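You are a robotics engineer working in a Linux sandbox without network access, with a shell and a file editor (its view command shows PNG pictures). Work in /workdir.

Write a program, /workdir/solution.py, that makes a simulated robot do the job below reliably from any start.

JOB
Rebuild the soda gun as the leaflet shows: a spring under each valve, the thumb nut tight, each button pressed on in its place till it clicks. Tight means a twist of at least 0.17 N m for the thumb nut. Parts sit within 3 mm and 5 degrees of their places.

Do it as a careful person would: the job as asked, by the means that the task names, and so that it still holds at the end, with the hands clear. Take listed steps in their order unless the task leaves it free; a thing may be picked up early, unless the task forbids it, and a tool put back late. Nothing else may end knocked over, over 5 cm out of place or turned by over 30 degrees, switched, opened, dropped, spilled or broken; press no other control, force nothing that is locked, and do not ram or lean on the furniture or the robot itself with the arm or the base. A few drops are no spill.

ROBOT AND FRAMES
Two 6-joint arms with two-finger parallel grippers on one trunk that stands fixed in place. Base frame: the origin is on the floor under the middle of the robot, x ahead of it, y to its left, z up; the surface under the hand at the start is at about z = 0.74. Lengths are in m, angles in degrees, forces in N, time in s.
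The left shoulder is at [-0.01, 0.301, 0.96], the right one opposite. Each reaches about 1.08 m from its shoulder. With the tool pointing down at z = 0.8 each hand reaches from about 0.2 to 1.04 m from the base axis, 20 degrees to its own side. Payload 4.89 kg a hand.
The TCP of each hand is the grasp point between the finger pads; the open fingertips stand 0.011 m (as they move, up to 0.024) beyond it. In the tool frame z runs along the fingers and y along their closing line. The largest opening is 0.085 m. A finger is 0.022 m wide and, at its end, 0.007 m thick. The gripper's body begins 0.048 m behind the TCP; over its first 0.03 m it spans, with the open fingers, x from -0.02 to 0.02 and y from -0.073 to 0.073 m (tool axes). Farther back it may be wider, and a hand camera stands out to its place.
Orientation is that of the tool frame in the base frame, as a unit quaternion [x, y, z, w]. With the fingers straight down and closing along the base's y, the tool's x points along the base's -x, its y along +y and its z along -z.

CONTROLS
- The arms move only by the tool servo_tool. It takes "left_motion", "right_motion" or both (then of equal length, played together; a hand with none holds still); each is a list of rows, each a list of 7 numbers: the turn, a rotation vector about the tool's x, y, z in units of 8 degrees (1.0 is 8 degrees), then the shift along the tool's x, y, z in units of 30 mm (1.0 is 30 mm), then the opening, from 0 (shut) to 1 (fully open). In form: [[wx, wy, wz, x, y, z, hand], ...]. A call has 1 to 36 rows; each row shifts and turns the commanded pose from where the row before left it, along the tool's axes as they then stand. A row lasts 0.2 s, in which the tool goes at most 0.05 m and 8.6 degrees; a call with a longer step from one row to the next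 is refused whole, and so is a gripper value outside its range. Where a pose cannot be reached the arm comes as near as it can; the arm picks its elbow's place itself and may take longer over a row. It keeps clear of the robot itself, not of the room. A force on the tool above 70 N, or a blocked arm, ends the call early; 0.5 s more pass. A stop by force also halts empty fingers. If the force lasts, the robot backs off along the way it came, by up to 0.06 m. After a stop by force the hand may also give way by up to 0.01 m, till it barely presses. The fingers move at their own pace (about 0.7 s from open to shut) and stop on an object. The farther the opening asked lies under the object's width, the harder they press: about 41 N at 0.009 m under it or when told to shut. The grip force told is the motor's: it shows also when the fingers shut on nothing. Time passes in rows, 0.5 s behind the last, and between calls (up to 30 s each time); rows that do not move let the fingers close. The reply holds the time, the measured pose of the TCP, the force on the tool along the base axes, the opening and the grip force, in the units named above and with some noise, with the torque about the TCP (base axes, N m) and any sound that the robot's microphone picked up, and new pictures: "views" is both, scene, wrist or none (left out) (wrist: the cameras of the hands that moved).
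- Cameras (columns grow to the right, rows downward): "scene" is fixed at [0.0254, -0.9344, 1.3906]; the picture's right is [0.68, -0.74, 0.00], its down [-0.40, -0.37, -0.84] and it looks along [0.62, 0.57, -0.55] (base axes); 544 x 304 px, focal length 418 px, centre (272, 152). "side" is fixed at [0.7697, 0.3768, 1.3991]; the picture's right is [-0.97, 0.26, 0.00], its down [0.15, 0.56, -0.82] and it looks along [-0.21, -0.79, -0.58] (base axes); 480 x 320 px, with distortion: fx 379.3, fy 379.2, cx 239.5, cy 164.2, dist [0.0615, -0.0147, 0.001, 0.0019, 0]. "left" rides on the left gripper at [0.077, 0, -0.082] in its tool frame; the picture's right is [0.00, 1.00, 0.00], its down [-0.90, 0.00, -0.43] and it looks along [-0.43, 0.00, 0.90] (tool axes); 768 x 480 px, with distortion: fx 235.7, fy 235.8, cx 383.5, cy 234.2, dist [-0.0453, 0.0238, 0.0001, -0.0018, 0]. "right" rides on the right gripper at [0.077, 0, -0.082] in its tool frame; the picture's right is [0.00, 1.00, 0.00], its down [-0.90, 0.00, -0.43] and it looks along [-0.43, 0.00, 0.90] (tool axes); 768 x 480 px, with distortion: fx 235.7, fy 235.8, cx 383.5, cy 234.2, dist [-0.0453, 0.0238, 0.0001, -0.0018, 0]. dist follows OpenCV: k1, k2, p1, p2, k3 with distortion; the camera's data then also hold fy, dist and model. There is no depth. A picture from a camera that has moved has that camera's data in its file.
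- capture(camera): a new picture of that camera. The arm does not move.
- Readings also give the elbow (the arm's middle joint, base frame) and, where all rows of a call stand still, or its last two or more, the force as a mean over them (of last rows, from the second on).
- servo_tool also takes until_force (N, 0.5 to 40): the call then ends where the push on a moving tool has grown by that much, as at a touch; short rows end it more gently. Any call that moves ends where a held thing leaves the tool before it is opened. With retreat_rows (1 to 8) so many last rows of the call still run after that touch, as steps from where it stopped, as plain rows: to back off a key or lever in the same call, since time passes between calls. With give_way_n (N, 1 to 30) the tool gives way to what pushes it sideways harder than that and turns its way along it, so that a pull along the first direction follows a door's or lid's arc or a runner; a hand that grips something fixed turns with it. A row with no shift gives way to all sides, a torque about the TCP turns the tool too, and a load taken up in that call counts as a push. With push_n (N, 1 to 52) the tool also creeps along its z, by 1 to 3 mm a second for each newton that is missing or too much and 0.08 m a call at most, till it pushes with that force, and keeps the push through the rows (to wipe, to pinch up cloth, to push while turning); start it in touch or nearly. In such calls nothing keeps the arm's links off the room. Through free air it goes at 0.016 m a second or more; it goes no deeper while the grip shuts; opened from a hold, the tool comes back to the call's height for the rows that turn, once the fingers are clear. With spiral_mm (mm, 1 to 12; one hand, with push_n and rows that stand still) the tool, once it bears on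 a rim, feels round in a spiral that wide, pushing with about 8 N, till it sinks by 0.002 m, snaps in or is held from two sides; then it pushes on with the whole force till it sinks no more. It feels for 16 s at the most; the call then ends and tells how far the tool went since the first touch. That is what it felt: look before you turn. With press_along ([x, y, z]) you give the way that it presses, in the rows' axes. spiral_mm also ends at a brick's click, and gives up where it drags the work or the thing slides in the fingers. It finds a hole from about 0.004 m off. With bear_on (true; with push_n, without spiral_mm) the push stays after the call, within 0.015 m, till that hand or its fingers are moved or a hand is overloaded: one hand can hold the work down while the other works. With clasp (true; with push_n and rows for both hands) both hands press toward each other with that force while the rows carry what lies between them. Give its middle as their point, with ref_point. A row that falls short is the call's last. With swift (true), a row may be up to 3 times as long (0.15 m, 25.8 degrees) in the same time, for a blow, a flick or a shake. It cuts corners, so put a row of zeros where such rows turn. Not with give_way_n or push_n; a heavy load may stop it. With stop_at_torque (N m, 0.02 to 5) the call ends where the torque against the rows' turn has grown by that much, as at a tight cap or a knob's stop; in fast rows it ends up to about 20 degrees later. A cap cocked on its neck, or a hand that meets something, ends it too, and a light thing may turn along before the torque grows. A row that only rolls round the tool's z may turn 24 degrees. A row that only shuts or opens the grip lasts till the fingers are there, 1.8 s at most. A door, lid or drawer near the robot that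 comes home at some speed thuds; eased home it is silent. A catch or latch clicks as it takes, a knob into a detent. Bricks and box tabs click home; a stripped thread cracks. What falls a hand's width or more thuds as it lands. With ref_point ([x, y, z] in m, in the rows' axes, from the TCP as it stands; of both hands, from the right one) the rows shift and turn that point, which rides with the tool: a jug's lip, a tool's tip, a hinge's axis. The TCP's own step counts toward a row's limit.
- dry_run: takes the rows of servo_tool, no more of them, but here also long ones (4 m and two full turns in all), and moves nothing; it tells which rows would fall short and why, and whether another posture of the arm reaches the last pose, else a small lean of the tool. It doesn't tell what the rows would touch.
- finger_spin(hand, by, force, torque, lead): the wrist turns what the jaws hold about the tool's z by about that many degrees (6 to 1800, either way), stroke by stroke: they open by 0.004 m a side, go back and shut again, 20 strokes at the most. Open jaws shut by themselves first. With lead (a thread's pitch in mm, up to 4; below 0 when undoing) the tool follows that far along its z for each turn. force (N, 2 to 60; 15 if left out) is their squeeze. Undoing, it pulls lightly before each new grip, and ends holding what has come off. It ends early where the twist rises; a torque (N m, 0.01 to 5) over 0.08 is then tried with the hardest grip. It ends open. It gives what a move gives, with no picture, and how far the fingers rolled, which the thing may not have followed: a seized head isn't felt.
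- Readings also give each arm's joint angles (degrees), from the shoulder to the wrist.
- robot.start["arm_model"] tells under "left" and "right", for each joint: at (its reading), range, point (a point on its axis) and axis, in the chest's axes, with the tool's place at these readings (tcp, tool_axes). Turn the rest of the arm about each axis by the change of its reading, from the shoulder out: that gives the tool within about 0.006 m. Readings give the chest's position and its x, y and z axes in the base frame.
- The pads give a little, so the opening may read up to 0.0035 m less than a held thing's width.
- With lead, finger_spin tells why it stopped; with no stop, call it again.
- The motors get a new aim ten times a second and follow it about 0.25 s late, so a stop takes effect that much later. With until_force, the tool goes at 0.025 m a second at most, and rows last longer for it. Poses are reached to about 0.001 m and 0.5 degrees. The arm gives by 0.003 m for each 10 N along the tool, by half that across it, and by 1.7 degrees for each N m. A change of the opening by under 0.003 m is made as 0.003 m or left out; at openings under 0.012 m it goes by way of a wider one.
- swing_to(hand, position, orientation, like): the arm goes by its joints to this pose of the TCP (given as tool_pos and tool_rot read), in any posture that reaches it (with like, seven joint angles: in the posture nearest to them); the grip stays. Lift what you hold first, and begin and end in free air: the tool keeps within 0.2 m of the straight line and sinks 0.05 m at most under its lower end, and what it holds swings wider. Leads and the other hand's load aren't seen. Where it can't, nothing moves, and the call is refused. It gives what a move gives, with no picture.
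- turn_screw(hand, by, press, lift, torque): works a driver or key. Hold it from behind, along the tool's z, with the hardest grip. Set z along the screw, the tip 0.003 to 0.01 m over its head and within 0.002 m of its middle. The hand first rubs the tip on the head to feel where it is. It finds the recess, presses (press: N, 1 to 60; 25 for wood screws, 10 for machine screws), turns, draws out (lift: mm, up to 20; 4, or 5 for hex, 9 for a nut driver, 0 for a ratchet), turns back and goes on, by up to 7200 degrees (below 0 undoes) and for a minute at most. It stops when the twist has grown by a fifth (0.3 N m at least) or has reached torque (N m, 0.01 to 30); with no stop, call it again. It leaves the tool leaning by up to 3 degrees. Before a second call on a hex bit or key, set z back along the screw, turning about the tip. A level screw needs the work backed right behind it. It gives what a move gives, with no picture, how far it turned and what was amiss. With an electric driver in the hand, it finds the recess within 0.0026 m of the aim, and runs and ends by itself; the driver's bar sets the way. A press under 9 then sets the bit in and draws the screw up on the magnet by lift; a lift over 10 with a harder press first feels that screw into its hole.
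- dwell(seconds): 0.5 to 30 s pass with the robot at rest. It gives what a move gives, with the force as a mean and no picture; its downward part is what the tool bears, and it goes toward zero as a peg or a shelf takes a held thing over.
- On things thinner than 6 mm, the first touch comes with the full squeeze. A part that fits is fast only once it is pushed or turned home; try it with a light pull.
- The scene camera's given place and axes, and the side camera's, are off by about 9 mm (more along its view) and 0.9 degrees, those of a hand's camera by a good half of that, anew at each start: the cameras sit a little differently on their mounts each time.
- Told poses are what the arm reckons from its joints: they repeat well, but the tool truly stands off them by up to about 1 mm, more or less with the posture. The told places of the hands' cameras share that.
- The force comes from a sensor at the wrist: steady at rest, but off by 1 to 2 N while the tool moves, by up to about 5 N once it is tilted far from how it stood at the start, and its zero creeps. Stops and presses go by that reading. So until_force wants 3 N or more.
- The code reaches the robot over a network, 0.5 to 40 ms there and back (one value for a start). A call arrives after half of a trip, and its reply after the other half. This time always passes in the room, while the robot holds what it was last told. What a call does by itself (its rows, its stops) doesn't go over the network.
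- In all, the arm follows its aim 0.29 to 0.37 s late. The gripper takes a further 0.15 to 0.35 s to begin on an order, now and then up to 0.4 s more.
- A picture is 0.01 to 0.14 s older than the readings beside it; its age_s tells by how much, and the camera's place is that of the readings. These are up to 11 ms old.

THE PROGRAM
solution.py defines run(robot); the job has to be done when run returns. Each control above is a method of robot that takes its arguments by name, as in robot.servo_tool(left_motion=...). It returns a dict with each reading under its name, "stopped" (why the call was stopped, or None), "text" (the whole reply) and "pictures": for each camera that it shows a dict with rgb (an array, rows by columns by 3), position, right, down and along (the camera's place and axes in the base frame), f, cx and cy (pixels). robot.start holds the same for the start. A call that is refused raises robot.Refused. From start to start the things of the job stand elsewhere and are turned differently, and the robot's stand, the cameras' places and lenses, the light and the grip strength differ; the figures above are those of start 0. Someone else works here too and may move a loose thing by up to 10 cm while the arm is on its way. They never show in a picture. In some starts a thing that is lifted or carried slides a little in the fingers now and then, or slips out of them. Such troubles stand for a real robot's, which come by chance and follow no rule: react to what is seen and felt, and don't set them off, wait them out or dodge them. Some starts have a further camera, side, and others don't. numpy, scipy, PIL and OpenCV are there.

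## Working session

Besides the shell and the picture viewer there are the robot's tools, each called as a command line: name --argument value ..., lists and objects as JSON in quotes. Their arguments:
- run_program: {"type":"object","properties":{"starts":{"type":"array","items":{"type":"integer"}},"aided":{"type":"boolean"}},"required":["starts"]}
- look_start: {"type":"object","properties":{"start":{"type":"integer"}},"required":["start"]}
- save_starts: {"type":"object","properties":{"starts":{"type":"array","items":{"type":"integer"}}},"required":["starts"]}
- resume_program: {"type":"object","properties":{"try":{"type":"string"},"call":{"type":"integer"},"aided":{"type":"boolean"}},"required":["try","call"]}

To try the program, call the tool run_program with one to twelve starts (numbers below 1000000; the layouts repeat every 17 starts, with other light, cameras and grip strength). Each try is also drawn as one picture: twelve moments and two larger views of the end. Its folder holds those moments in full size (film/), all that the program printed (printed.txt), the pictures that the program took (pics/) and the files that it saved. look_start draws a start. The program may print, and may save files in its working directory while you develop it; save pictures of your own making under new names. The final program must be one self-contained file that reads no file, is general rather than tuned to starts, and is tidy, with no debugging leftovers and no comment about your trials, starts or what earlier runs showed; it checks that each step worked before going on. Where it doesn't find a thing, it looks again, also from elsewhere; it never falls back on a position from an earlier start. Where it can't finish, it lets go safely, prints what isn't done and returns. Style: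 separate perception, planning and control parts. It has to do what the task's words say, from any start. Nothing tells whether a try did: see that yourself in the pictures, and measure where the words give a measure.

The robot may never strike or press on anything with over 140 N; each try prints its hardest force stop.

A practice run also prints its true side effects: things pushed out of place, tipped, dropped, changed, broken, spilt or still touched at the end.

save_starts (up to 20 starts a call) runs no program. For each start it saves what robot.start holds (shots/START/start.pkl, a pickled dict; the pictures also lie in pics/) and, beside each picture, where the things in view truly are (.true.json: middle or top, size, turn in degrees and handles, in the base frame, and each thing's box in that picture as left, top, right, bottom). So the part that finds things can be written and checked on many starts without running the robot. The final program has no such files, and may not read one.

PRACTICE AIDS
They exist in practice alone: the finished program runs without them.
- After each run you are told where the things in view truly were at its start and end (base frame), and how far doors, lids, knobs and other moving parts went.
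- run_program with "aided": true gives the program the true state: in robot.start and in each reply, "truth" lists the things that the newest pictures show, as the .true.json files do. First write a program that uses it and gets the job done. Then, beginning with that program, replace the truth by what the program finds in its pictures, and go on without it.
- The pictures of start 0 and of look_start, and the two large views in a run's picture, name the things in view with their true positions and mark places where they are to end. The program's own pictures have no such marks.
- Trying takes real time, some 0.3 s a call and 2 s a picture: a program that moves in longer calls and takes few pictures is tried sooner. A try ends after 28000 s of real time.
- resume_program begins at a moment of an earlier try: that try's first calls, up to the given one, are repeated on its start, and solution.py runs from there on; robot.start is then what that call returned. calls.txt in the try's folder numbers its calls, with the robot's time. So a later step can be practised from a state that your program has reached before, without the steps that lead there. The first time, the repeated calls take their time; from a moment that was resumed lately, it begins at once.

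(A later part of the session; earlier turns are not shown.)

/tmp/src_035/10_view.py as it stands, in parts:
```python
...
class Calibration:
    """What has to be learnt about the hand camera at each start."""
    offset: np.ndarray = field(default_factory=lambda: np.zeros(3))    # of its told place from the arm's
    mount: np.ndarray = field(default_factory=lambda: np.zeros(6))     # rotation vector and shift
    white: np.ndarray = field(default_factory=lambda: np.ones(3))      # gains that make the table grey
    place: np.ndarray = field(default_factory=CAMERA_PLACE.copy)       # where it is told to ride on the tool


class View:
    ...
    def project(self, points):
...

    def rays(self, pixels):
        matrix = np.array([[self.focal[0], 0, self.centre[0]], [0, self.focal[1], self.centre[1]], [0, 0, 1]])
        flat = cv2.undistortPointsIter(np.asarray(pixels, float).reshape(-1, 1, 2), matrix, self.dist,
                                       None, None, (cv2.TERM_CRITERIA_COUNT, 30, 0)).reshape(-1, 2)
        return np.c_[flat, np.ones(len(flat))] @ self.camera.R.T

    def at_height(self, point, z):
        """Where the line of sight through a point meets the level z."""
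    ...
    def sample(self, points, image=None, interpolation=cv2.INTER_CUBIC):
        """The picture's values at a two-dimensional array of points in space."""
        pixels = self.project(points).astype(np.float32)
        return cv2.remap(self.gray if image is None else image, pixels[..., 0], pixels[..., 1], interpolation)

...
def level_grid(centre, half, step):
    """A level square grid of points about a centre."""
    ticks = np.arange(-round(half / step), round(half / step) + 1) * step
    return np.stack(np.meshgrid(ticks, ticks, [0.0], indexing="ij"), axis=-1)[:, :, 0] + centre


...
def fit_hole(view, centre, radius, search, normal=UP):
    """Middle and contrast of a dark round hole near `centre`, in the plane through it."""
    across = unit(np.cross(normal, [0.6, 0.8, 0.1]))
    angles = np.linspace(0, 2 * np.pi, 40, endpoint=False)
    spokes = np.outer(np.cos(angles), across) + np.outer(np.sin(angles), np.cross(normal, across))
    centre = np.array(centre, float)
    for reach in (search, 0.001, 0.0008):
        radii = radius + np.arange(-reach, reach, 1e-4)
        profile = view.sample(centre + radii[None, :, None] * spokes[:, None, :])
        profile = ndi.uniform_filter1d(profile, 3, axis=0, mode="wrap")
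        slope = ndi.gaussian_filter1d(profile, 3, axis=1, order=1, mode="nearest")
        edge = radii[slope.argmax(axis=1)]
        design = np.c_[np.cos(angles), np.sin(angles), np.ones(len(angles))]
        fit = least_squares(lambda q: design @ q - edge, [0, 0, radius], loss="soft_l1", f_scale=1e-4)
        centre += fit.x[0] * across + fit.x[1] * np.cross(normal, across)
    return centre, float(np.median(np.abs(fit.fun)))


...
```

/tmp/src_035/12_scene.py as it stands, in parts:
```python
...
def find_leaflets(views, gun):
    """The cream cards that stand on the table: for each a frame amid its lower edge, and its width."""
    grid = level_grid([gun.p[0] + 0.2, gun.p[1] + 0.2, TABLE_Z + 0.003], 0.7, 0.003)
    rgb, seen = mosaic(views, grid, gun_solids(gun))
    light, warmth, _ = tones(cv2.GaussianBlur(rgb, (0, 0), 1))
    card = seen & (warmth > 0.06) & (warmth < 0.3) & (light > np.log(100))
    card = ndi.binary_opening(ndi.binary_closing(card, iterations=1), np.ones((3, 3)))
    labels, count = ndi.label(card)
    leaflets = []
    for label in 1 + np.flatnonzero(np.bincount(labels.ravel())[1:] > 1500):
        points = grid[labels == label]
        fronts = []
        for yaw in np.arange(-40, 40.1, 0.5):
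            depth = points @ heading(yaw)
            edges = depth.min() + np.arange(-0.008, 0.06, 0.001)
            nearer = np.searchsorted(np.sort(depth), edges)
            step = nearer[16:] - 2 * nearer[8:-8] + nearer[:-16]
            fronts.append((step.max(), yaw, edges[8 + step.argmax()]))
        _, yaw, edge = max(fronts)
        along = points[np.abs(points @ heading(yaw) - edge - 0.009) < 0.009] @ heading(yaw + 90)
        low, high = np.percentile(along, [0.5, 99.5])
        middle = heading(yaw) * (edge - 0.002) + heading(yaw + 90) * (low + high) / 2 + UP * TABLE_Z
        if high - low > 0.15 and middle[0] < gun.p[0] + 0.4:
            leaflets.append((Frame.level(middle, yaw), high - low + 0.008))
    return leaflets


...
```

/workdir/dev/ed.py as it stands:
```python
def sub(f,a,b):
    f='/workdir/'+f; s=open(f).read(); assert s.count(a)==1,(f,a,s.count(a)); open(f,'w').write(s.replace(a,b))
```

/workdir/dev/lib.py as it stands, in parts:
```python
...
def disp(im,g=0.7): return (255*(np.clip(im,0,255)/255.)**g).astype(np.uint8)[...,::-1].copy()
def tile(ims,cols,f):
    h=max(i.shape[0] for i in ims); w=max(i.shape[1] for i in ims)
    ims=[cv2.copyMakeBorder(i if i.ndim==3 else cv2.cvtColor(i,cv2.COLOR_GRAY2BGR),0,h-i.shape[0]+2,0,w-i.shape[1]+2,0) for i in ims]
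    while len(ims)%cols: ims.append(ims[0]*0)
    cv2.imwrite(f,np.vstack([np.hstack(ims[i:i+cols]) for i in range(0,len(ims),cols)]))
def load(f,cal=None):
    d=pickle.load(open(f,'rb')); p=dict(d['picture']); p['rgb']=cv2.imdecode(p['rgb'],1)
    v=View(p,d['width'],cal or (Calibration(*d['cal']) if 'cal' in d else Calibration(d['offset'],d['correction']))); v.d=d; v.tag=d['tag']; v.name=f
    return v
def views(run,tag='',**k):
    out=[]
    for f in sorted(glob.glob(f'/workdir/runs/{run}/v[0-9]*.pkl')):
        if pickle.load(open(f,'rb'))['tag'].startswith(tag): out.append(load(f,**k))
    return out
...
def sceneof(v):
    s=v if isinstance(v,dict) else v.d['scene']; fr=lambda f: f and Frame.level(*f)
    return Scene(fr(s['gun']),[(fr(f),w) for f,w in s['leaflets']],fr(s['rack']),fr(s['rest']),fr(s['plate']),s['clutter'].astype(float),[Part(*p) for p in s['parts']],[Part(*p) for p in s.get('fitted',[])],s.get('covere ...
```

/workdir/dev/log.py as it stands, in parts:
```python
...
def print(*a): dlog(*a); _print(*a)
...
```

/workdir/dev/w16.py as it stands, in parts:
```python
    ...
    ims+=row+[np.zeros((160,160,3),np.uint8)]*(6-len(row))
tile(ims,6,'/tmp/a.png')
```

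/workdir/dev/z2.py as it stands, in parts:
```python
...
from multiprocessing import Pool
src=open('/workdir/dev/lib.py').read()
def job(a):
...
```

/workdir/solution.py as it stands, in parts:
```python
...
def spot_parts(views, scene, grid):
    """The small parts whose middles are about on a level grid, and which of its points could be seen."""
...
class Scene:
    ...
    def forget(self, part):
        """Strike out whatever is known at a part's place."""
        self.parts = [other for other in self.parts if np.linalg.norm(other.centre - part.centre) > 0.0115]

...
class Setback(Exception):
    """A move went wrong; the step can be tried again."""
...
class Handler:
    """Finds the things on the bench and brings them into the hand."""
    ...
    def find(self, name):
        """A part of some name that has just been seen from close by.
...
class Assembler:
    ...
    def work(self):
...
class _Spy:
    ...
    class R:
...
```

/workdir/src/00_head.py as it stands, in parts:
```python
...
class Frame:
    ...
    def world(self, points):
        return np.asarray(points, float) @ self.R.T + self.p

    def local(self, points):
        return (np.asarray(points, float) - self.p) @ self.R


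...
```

```bash
cd /workdir; cat dev/x9.py; cat dev/ends.py; ls runs/034_start6800 | head -20; ls runs/034_start6800/film; head -30 runs/034_start6800/calls.txt | cut -c1-200
```

```text
def _run(robot):
    global MOST_SURVEYS
    MOST_SURVEYS=99; LIMIT[:]=[1750,12]
    rng=np.random.default_rng(int(np.asarray(robot.start['pictures']['right']['rgb']).sum()))
    A=Assembler(robot); H=A.hands; arm=A.arm; H.explore(); sc=H.scene; g=sc.gun
    first=[p for p in sc.parts if p.doubt<0.3 and not sc.misleading(p.centre) and p.name in('spring','spool','nut','white','yellow')]
    real=robot.r; drop=[0]
    class R:
        start=real.start; Refused=real.Refused
        def __getattr__(s,n): return getattr(real,n)
        def servo_tool(s,**kw):
            rows=kw['right_motion']
            if drop[0] and len(rows)>4:
                k=int(rng.integers(0,len(rows)-3))
                for r in rows[k:]: r[6]=drop[0]/0.085
                arm.opening=drop[0]; arm.holding=False; drop[0]=0; dlog('DROPROW',k,len(rows))
            return real.servo_tool(**kw)
    robot.r=R()
    for part in first:
        try:
            p=H.inspect(part)
            if not p or not p.upright: continue
            gr=plan_grasp(p,sc.obstacles(without=p),g.yaw)
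            if not gr or gr.pose.pitch or not H.pick(p): continue
            drop[0]=H.grasp.width+0.012; dlog('DROP',p.name,p.centre)
            A.hover(BORES[rng.integers(6)])
        except Setback: arm.back_off()
        H.held=None; arm.holding=False
    H.surveys=1
    for _ in range(3): H.survey()
    A.look_for('spring')
    A.leave()
import sys,glob,cv2,numpy as np
ims=[]
for r in sorted(glob.glob('/workdir/runs/'+sys.argv[1]+'*')):
    im=cv2.imread(r+'/film.png'); im=im[600:]
    cv2.putText(im,r[-13:],(5,18),0,0.6,(0,255,0),2)
    ims.append(cv2.resize(im,None,fx=0.75,fy=0.75,interpolation=cv2.INTER_AREA))
while len(ims)%2: ims.append(ims[0]*0)
cv2.imwrite('/tmp/ends.png',np.vstack([np.hstack(ims[i:i+2]) for i in range(0,len(ims),2)]))
calls.txt
film
film.png
log.txt
pics
printed.txt
solution.py
v0004.pkl
v0006.pkl
v0008.pkl
v0011.pkl
v0013.pkl
v0015.pkl
v0017.pkl
v0019.pkl
v0021.pkl
v0024.pkl
v0026.pkl
v0028.pkl
v0030.pkl
00_0s.png
01_41s.png
02_99s.png
03_144s.png
04_193s.png
05_274s.png
06_344s.png
07_491s.png
08_683s.png
09_952s.png
10_1114s.png
11_1260s.png
1 2.2 s swing_to
2 4.6 s swing_to
3 6.3 s servo_tool
4 6.3 s capture
5 10.3 s servo_tool
6 10.3 s capture
7 14.4 s servo_tool
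8 14.4 s capture
9 17.1 s servo_tool
10 18.8 s servo_tool
11 18.8 s capture
12 22.2 s servo_tool
13 22.2 s capture
14 23.9 s servo_tool
15 23.9 s capture
16 27.4 s servo_tool
17 27.4 s capture
18 30.9 s servo_tool
19 30.9 s capture
20 32.6 s servo_tool
21 32.6 s capture
22 37.1 s servo_tool
23 40.7 s servo_tool
24 40.7 s capture
25 43.0 s servo_tool
26 43.0 s capture
27 45.6 s servo_tool
28 45.6 s capture
29 47.7 s servo_tool
30 47.7 s capture
```

```bash
cd /workdir; cat > dev/w19.py <<'EOF'
exec(open('/workdir/dev/lib.py').read())
ims=[]
for run in sorted(r for r in os.listdir('/workdir/runs') if r.startswith(('034','031'))):
    fs=sorted(glob.glob(f'/workdir/runs/{run}/v[0-9]*.pkl'))
    sc=sceneof(pickle.load(open(fs[-1],'rb'))['scene']); fr,w=sc.leaflets[0]
    vs=[load(f) for f in fs[:20]]
    u,v=np.meshgrid(np.linspace(0.21,-0.21,420),np.linspace(0.297,0,297))
    a=np.radians(57); P=fr.world(np.dstack([v*np.cos(a),u,v*np.sin(a)+0.003]))
    best=None
    for vw in vs:
        px=vw.project(P[::10,::10]); ok=((px[...,0]>0)&(px[...,0]<768)&(px[...,1]>0)&(px[...,1]<480)&(vw.camera.local(P[::10,::10])[...,2]>0.02)).mean()
        s=ok-0.3*np.linalg.norm(vw.camera.p-P[150,210])
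        if best is None or s>best[0]: best=(s,vw)
    im=disp(best[1].sample(P,best[1].rgb),0.9); cv2.putText(im,run[-4:]+' L%d'%(int(run[-4:])%17),(3,14),0,0.5,(0,0,255),1); ims.append(im)
seen=set(); out=[]
for run,im in zip(sorted(r for r in os.listdir('/workdir/runs') if r.startswith(('034','031'))),ims):
    L=int(run[-4:])%17
    if L not in seen: seen.add(L); out.append(im)
print(sorted(seen)); tile(out,4,'/tmp/a.png')
EOF
python3 dev/w19.py
```

```text
[0, 1, 2, 3, 4, 5, 6, 7, 8, 9, 10, 11, 12, 13, 14, 15, 16]
```

View /tmp/a.png

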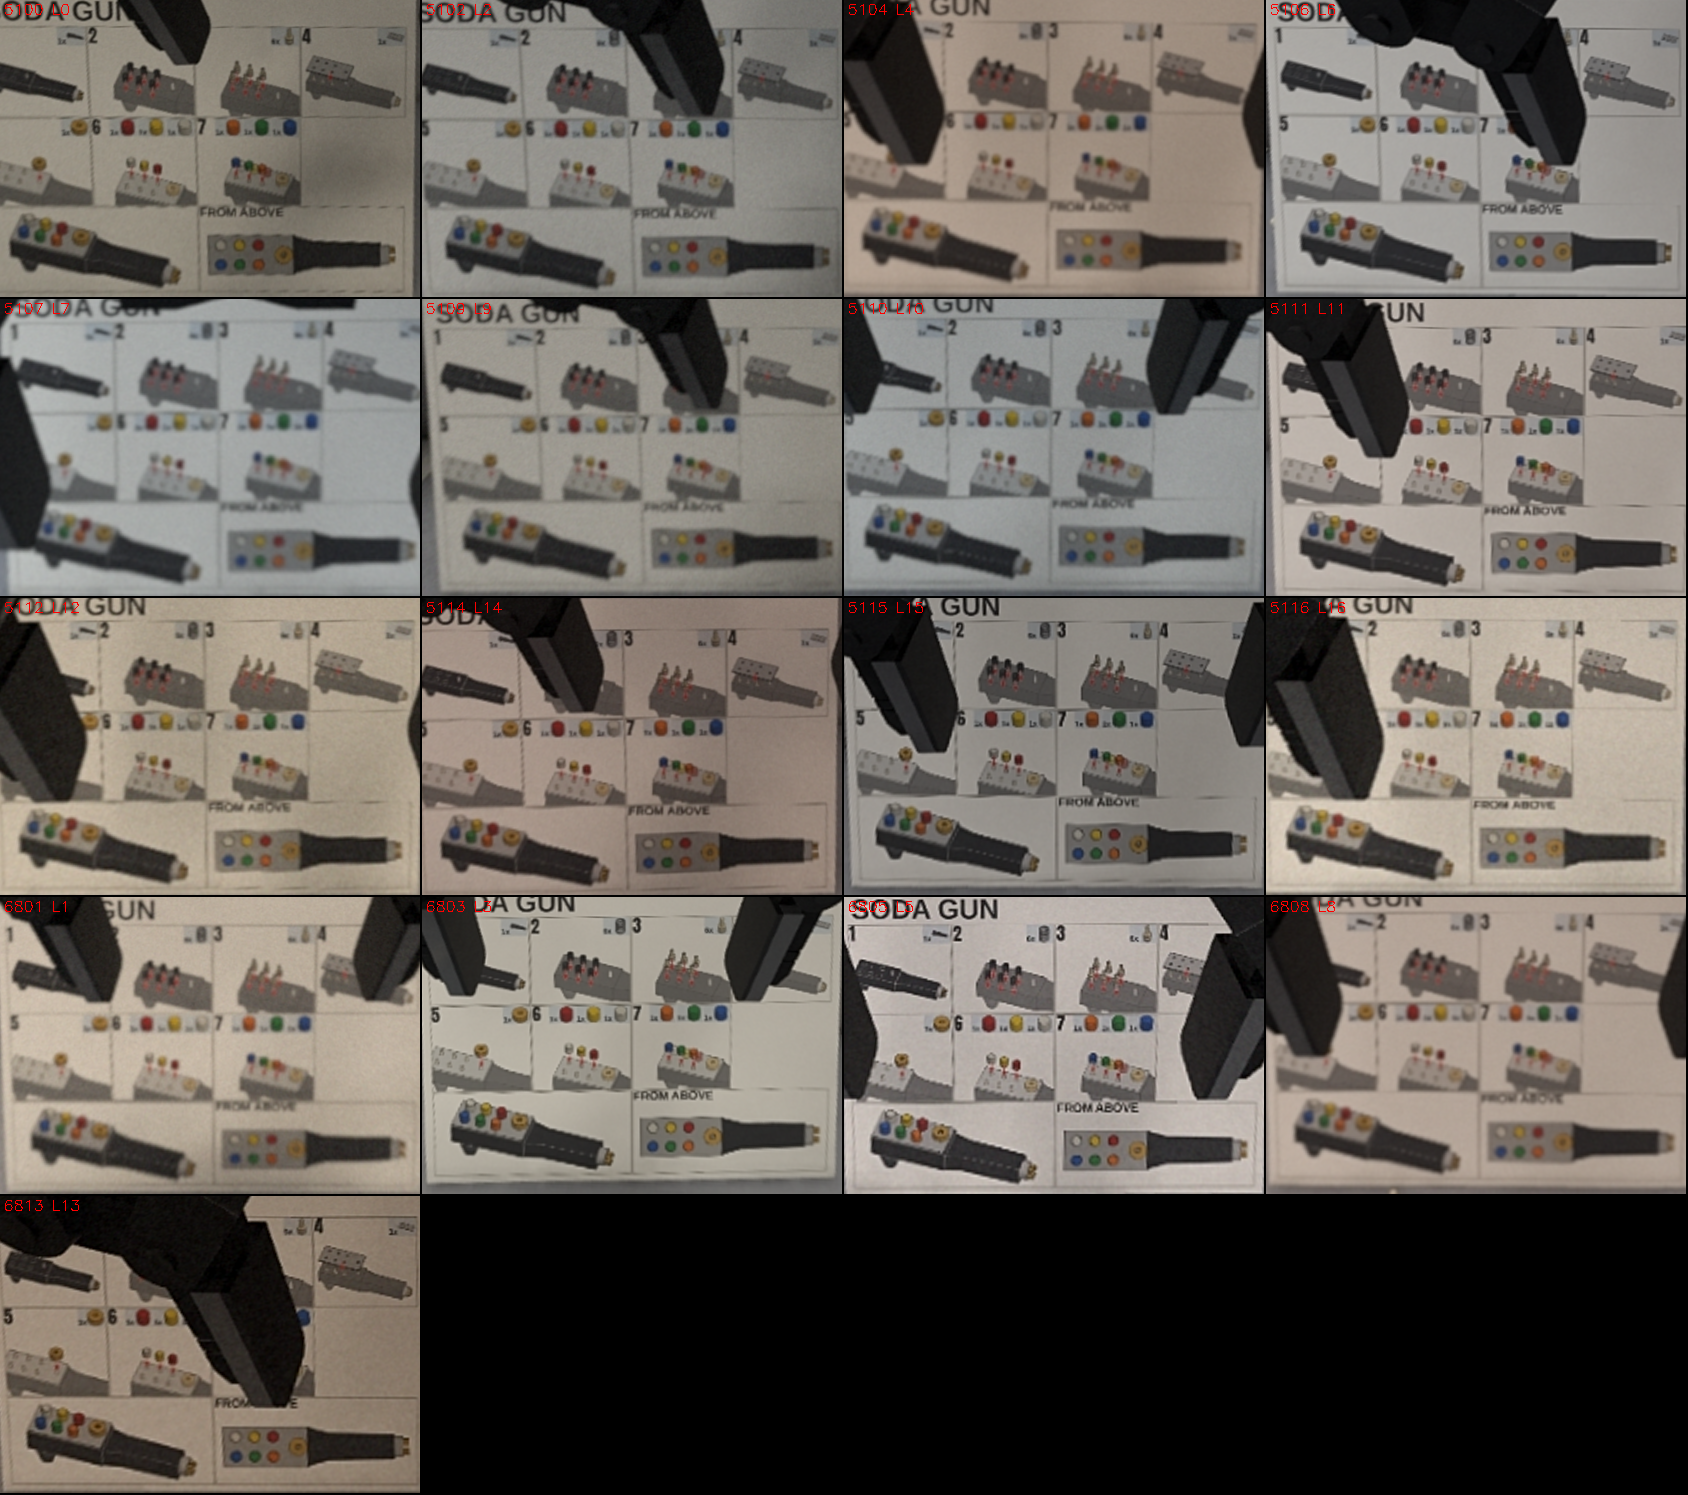

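```bash
cd /workdir; cat > /tmp/e.py <<'EOF'
import sys; sys.path.insert(0,'/workdir/dev')
from ed import sub
sub('src/10_view.py','"""What has to be learnt about the hand camera at each start."""','"""What has to be learnt about the hand camera before the work."""')
sub('src/10_view.py','"""Middle and contrast of a dark round hole near `centre`, in the plane through it."""','"""The middle of a dark round hole near `centre`, in the plane through it, and the scatter of its rim."""')
EOF
python3 /tmp/e.py; cat src/[0-9]*.py > solution.py; python3 -m py_compile solution.py; awk 'length>120{print FILENAME": "FNR}' solution.py
cat > /tmp/chk.py <<'EOF'
import ast,re,collections
s=open('/workdir/solution.py').read(); t=ast.parse(s)
words=collections.Counter(re.findall(r'[A-Za-z_]\w*',s))
for n in ast.walk(t):
    names=[]
    if isinstance(n,(ast.FunctionDef,ast.ClassDef)): names=[n.name]
    elif isinstance(n,ast.Name) and isinstance(n.ctx,ast.Store): names=[n.id]
    elif isinstance(n,ast.alias): names=[n.asname or n.name]
    elif isinstance(n,ast.Attribute) and isinstance(n.ctx,ast.Store): names=[n.attr]
    for x in names:
        if words[x]<2: print('unused',x,n.lineno)
for f in ast.walk(t):
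    if isinstance(f,ast.FunctionDef):
        loads={n.id for n in ast.walk(f) if isinstance(n,ast.Name) and isinstance(n.ctx,ast.Load)}
        for n in ast.walk(f):
            if isinstance(n,ast.Name) and isinstance(n.ctx,ast.Store) and n.id not in loads and n.id!='_': print('local',f.name,n.id)
        for a in f.args.args:
            if a.arg not in loads and a.arg not in('self','cls'): print('arg',f.name,a.arg)
# names that are loaded but never bound
import builtins
bound={n.id for n in ast.walk(t) if isinstance(n,ast.Name) and isinstance(n.ctx,ast.Store)}|{n.name for n in ast.walk(t) if isinstance(n,(ast.FunctionDef,ast.ClassDef,ast.ExceptHandler))}|{a.arg for a in ast.walk(t) if isinstance(a,ast.arg)}|{(a.asname or a.name) for a in ast.walk(t) if isinstance(a,ast.alias)}|set(dir(builtins))
print({n.id for n in ast.walk(t) if isinstance(n,ast.Name) and n.id not in bound})
EOF
python3 /tmp/chk.py; grep -n -i -E 'open\(|truth|pickle|print\(|trial|debug|TODO\b|earlier' solution.py
cat > /tmp/mock.py <<'EOF'
exec(open('/workdir/dev/lib.py').read())
run='035_start1028'; fs=sorted(glob.glob(f'/workdir/runs/{run}/v[0-9]*.pkl'))
H=Handler.__new__(Handler); H.scene=sceneof(load(fs[-1])); H.surveys=1; H.troubles=[]; H.blocked=[]
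H.first_seen=sceneof(load(fs[20])).parts
class A:
    def back_off(s): print('back off')
H.arm=A()
H.survey=lambda **k: print('survey',k)
def insp(p):
    print('inspect',p.name,p.centre,round(p.score,2))
    if np.linalg.norm(p.centre-[0.907,-0.417,0.748])<0.01: return p
    if p.centre[0]>1: raise Setback('x')
    H.scene.forget(p)
H.inspect=insp
print(H.find('white'))
sv=views(run,'survey')[-9:]
print([(p.name,p.centre) for p in spot_parts(sv,H.scene,level_grid([0.9,-0.41,0.747],0.04,0.002),True)[0]])
EOF
python3 /tmp/mock.py
```

```text
unused run 1999
unused rays 214
local find_leaflets count
set()
1762:        self.todo = list(STEPS)
1770:        while self.todo:
1771:            step = name, bore = self.todo[0]
1777:                if step in self.todo and self.fit(name, bore):
1778:                    self.todo.remove(step)
1779:                    if name in ("spring", "spool") and name not in dict(self.todo):
1781:                        if name in dict(self.todo):
1799:            if holds == ((name, k) in self.todo):
1804:        self.todo = empty + [step for step in self.todo if step[0] != name]
1815:                if (name, bore) not in self.todo and not self.check_button(name, bore):
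1816:                    self.todo.insert(0, (name, bore))
1840:        hands, held, step = self.hands, self.hands.held, self.todo[0]
1853:                self.todo.remove(step)
2005:                         for name, bore in assembler.todo)
2006:        print(f"Stopped: {reason}. Not done: {left}.")
survey {'keen': False}
inspect white [0.5995 0.0878 0.748 ] 0.57
survey {'keen': True}
inspect white [0.5795 0.0874 0.747 ] 0.55
inspect white [ 0.6043 -0.0437  0.748 ] 0.53
inspect white [ 0.82  -0.144  0.753] 0.52
inspect white [ 0.8208 -0.1605  0.753 ] 0.51
inspect white [ 0.8271 -0.3072  0.752 ] 0.5
inspect white [ 0.8133 -0.2582  0.752 ] 0.5
survey {'keen': True}
inspect white [ 0.9061 -0.4151  0.748 ] 0.68
Part(name='white', centre=array([ 0.9061, -0.4151,  0.748 ]), axis=array([0., 0., 1.]), score=0.6817317936376135)
[('spring', array([ 0.9088, -0.4134,  0.746 ]))]
```

```bash
cd /workdir; cat > /tmp/e.py <<'EOF'
import sys; sys.path.insert(0,'/workdir/dev')
from ed import sub
sub('src/10_view.py','''    def rays(self, pixels):
        matrix = np.array([[self.focal[0], 0, self.centre[0]], [0, self.focal[1], self.centre[1]], [0, 0, 1]])
        flat = cv2.undistortPointsIter(np.asarray(pixels, float).reshape(-1, 1, 2), matrix, self.dist,
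                                       None, None, (cv2.TERM_CRITERIA_COUNT, 30, 0)).reshape(-1, 2)
        return np.c_[flat, np.ones(len(flat))] @ self.camera.R.T

''','')
sub('src/12_scene.py','labels, count = ndi.label(card)','labels, _ = ndi.label(card)')
EOF
python3 /tmp/e.py; cat src/[0-9]*.py > solution.py; python3 -m py_compile solution.py; python3 /tmp/chk.py; wc -l solution.py; md5sum solution.py; cp solution.py /tmp/final_036.py; cp -r src /tmp/src_036; df -h /workdir | tail -1
```

```text
unused run 1993
set()
2001 solution.py
ad066e966dc05a5a4550c4261abf339b  solution.py
/dev/vda        252G  9.8G   72G  13% /
```

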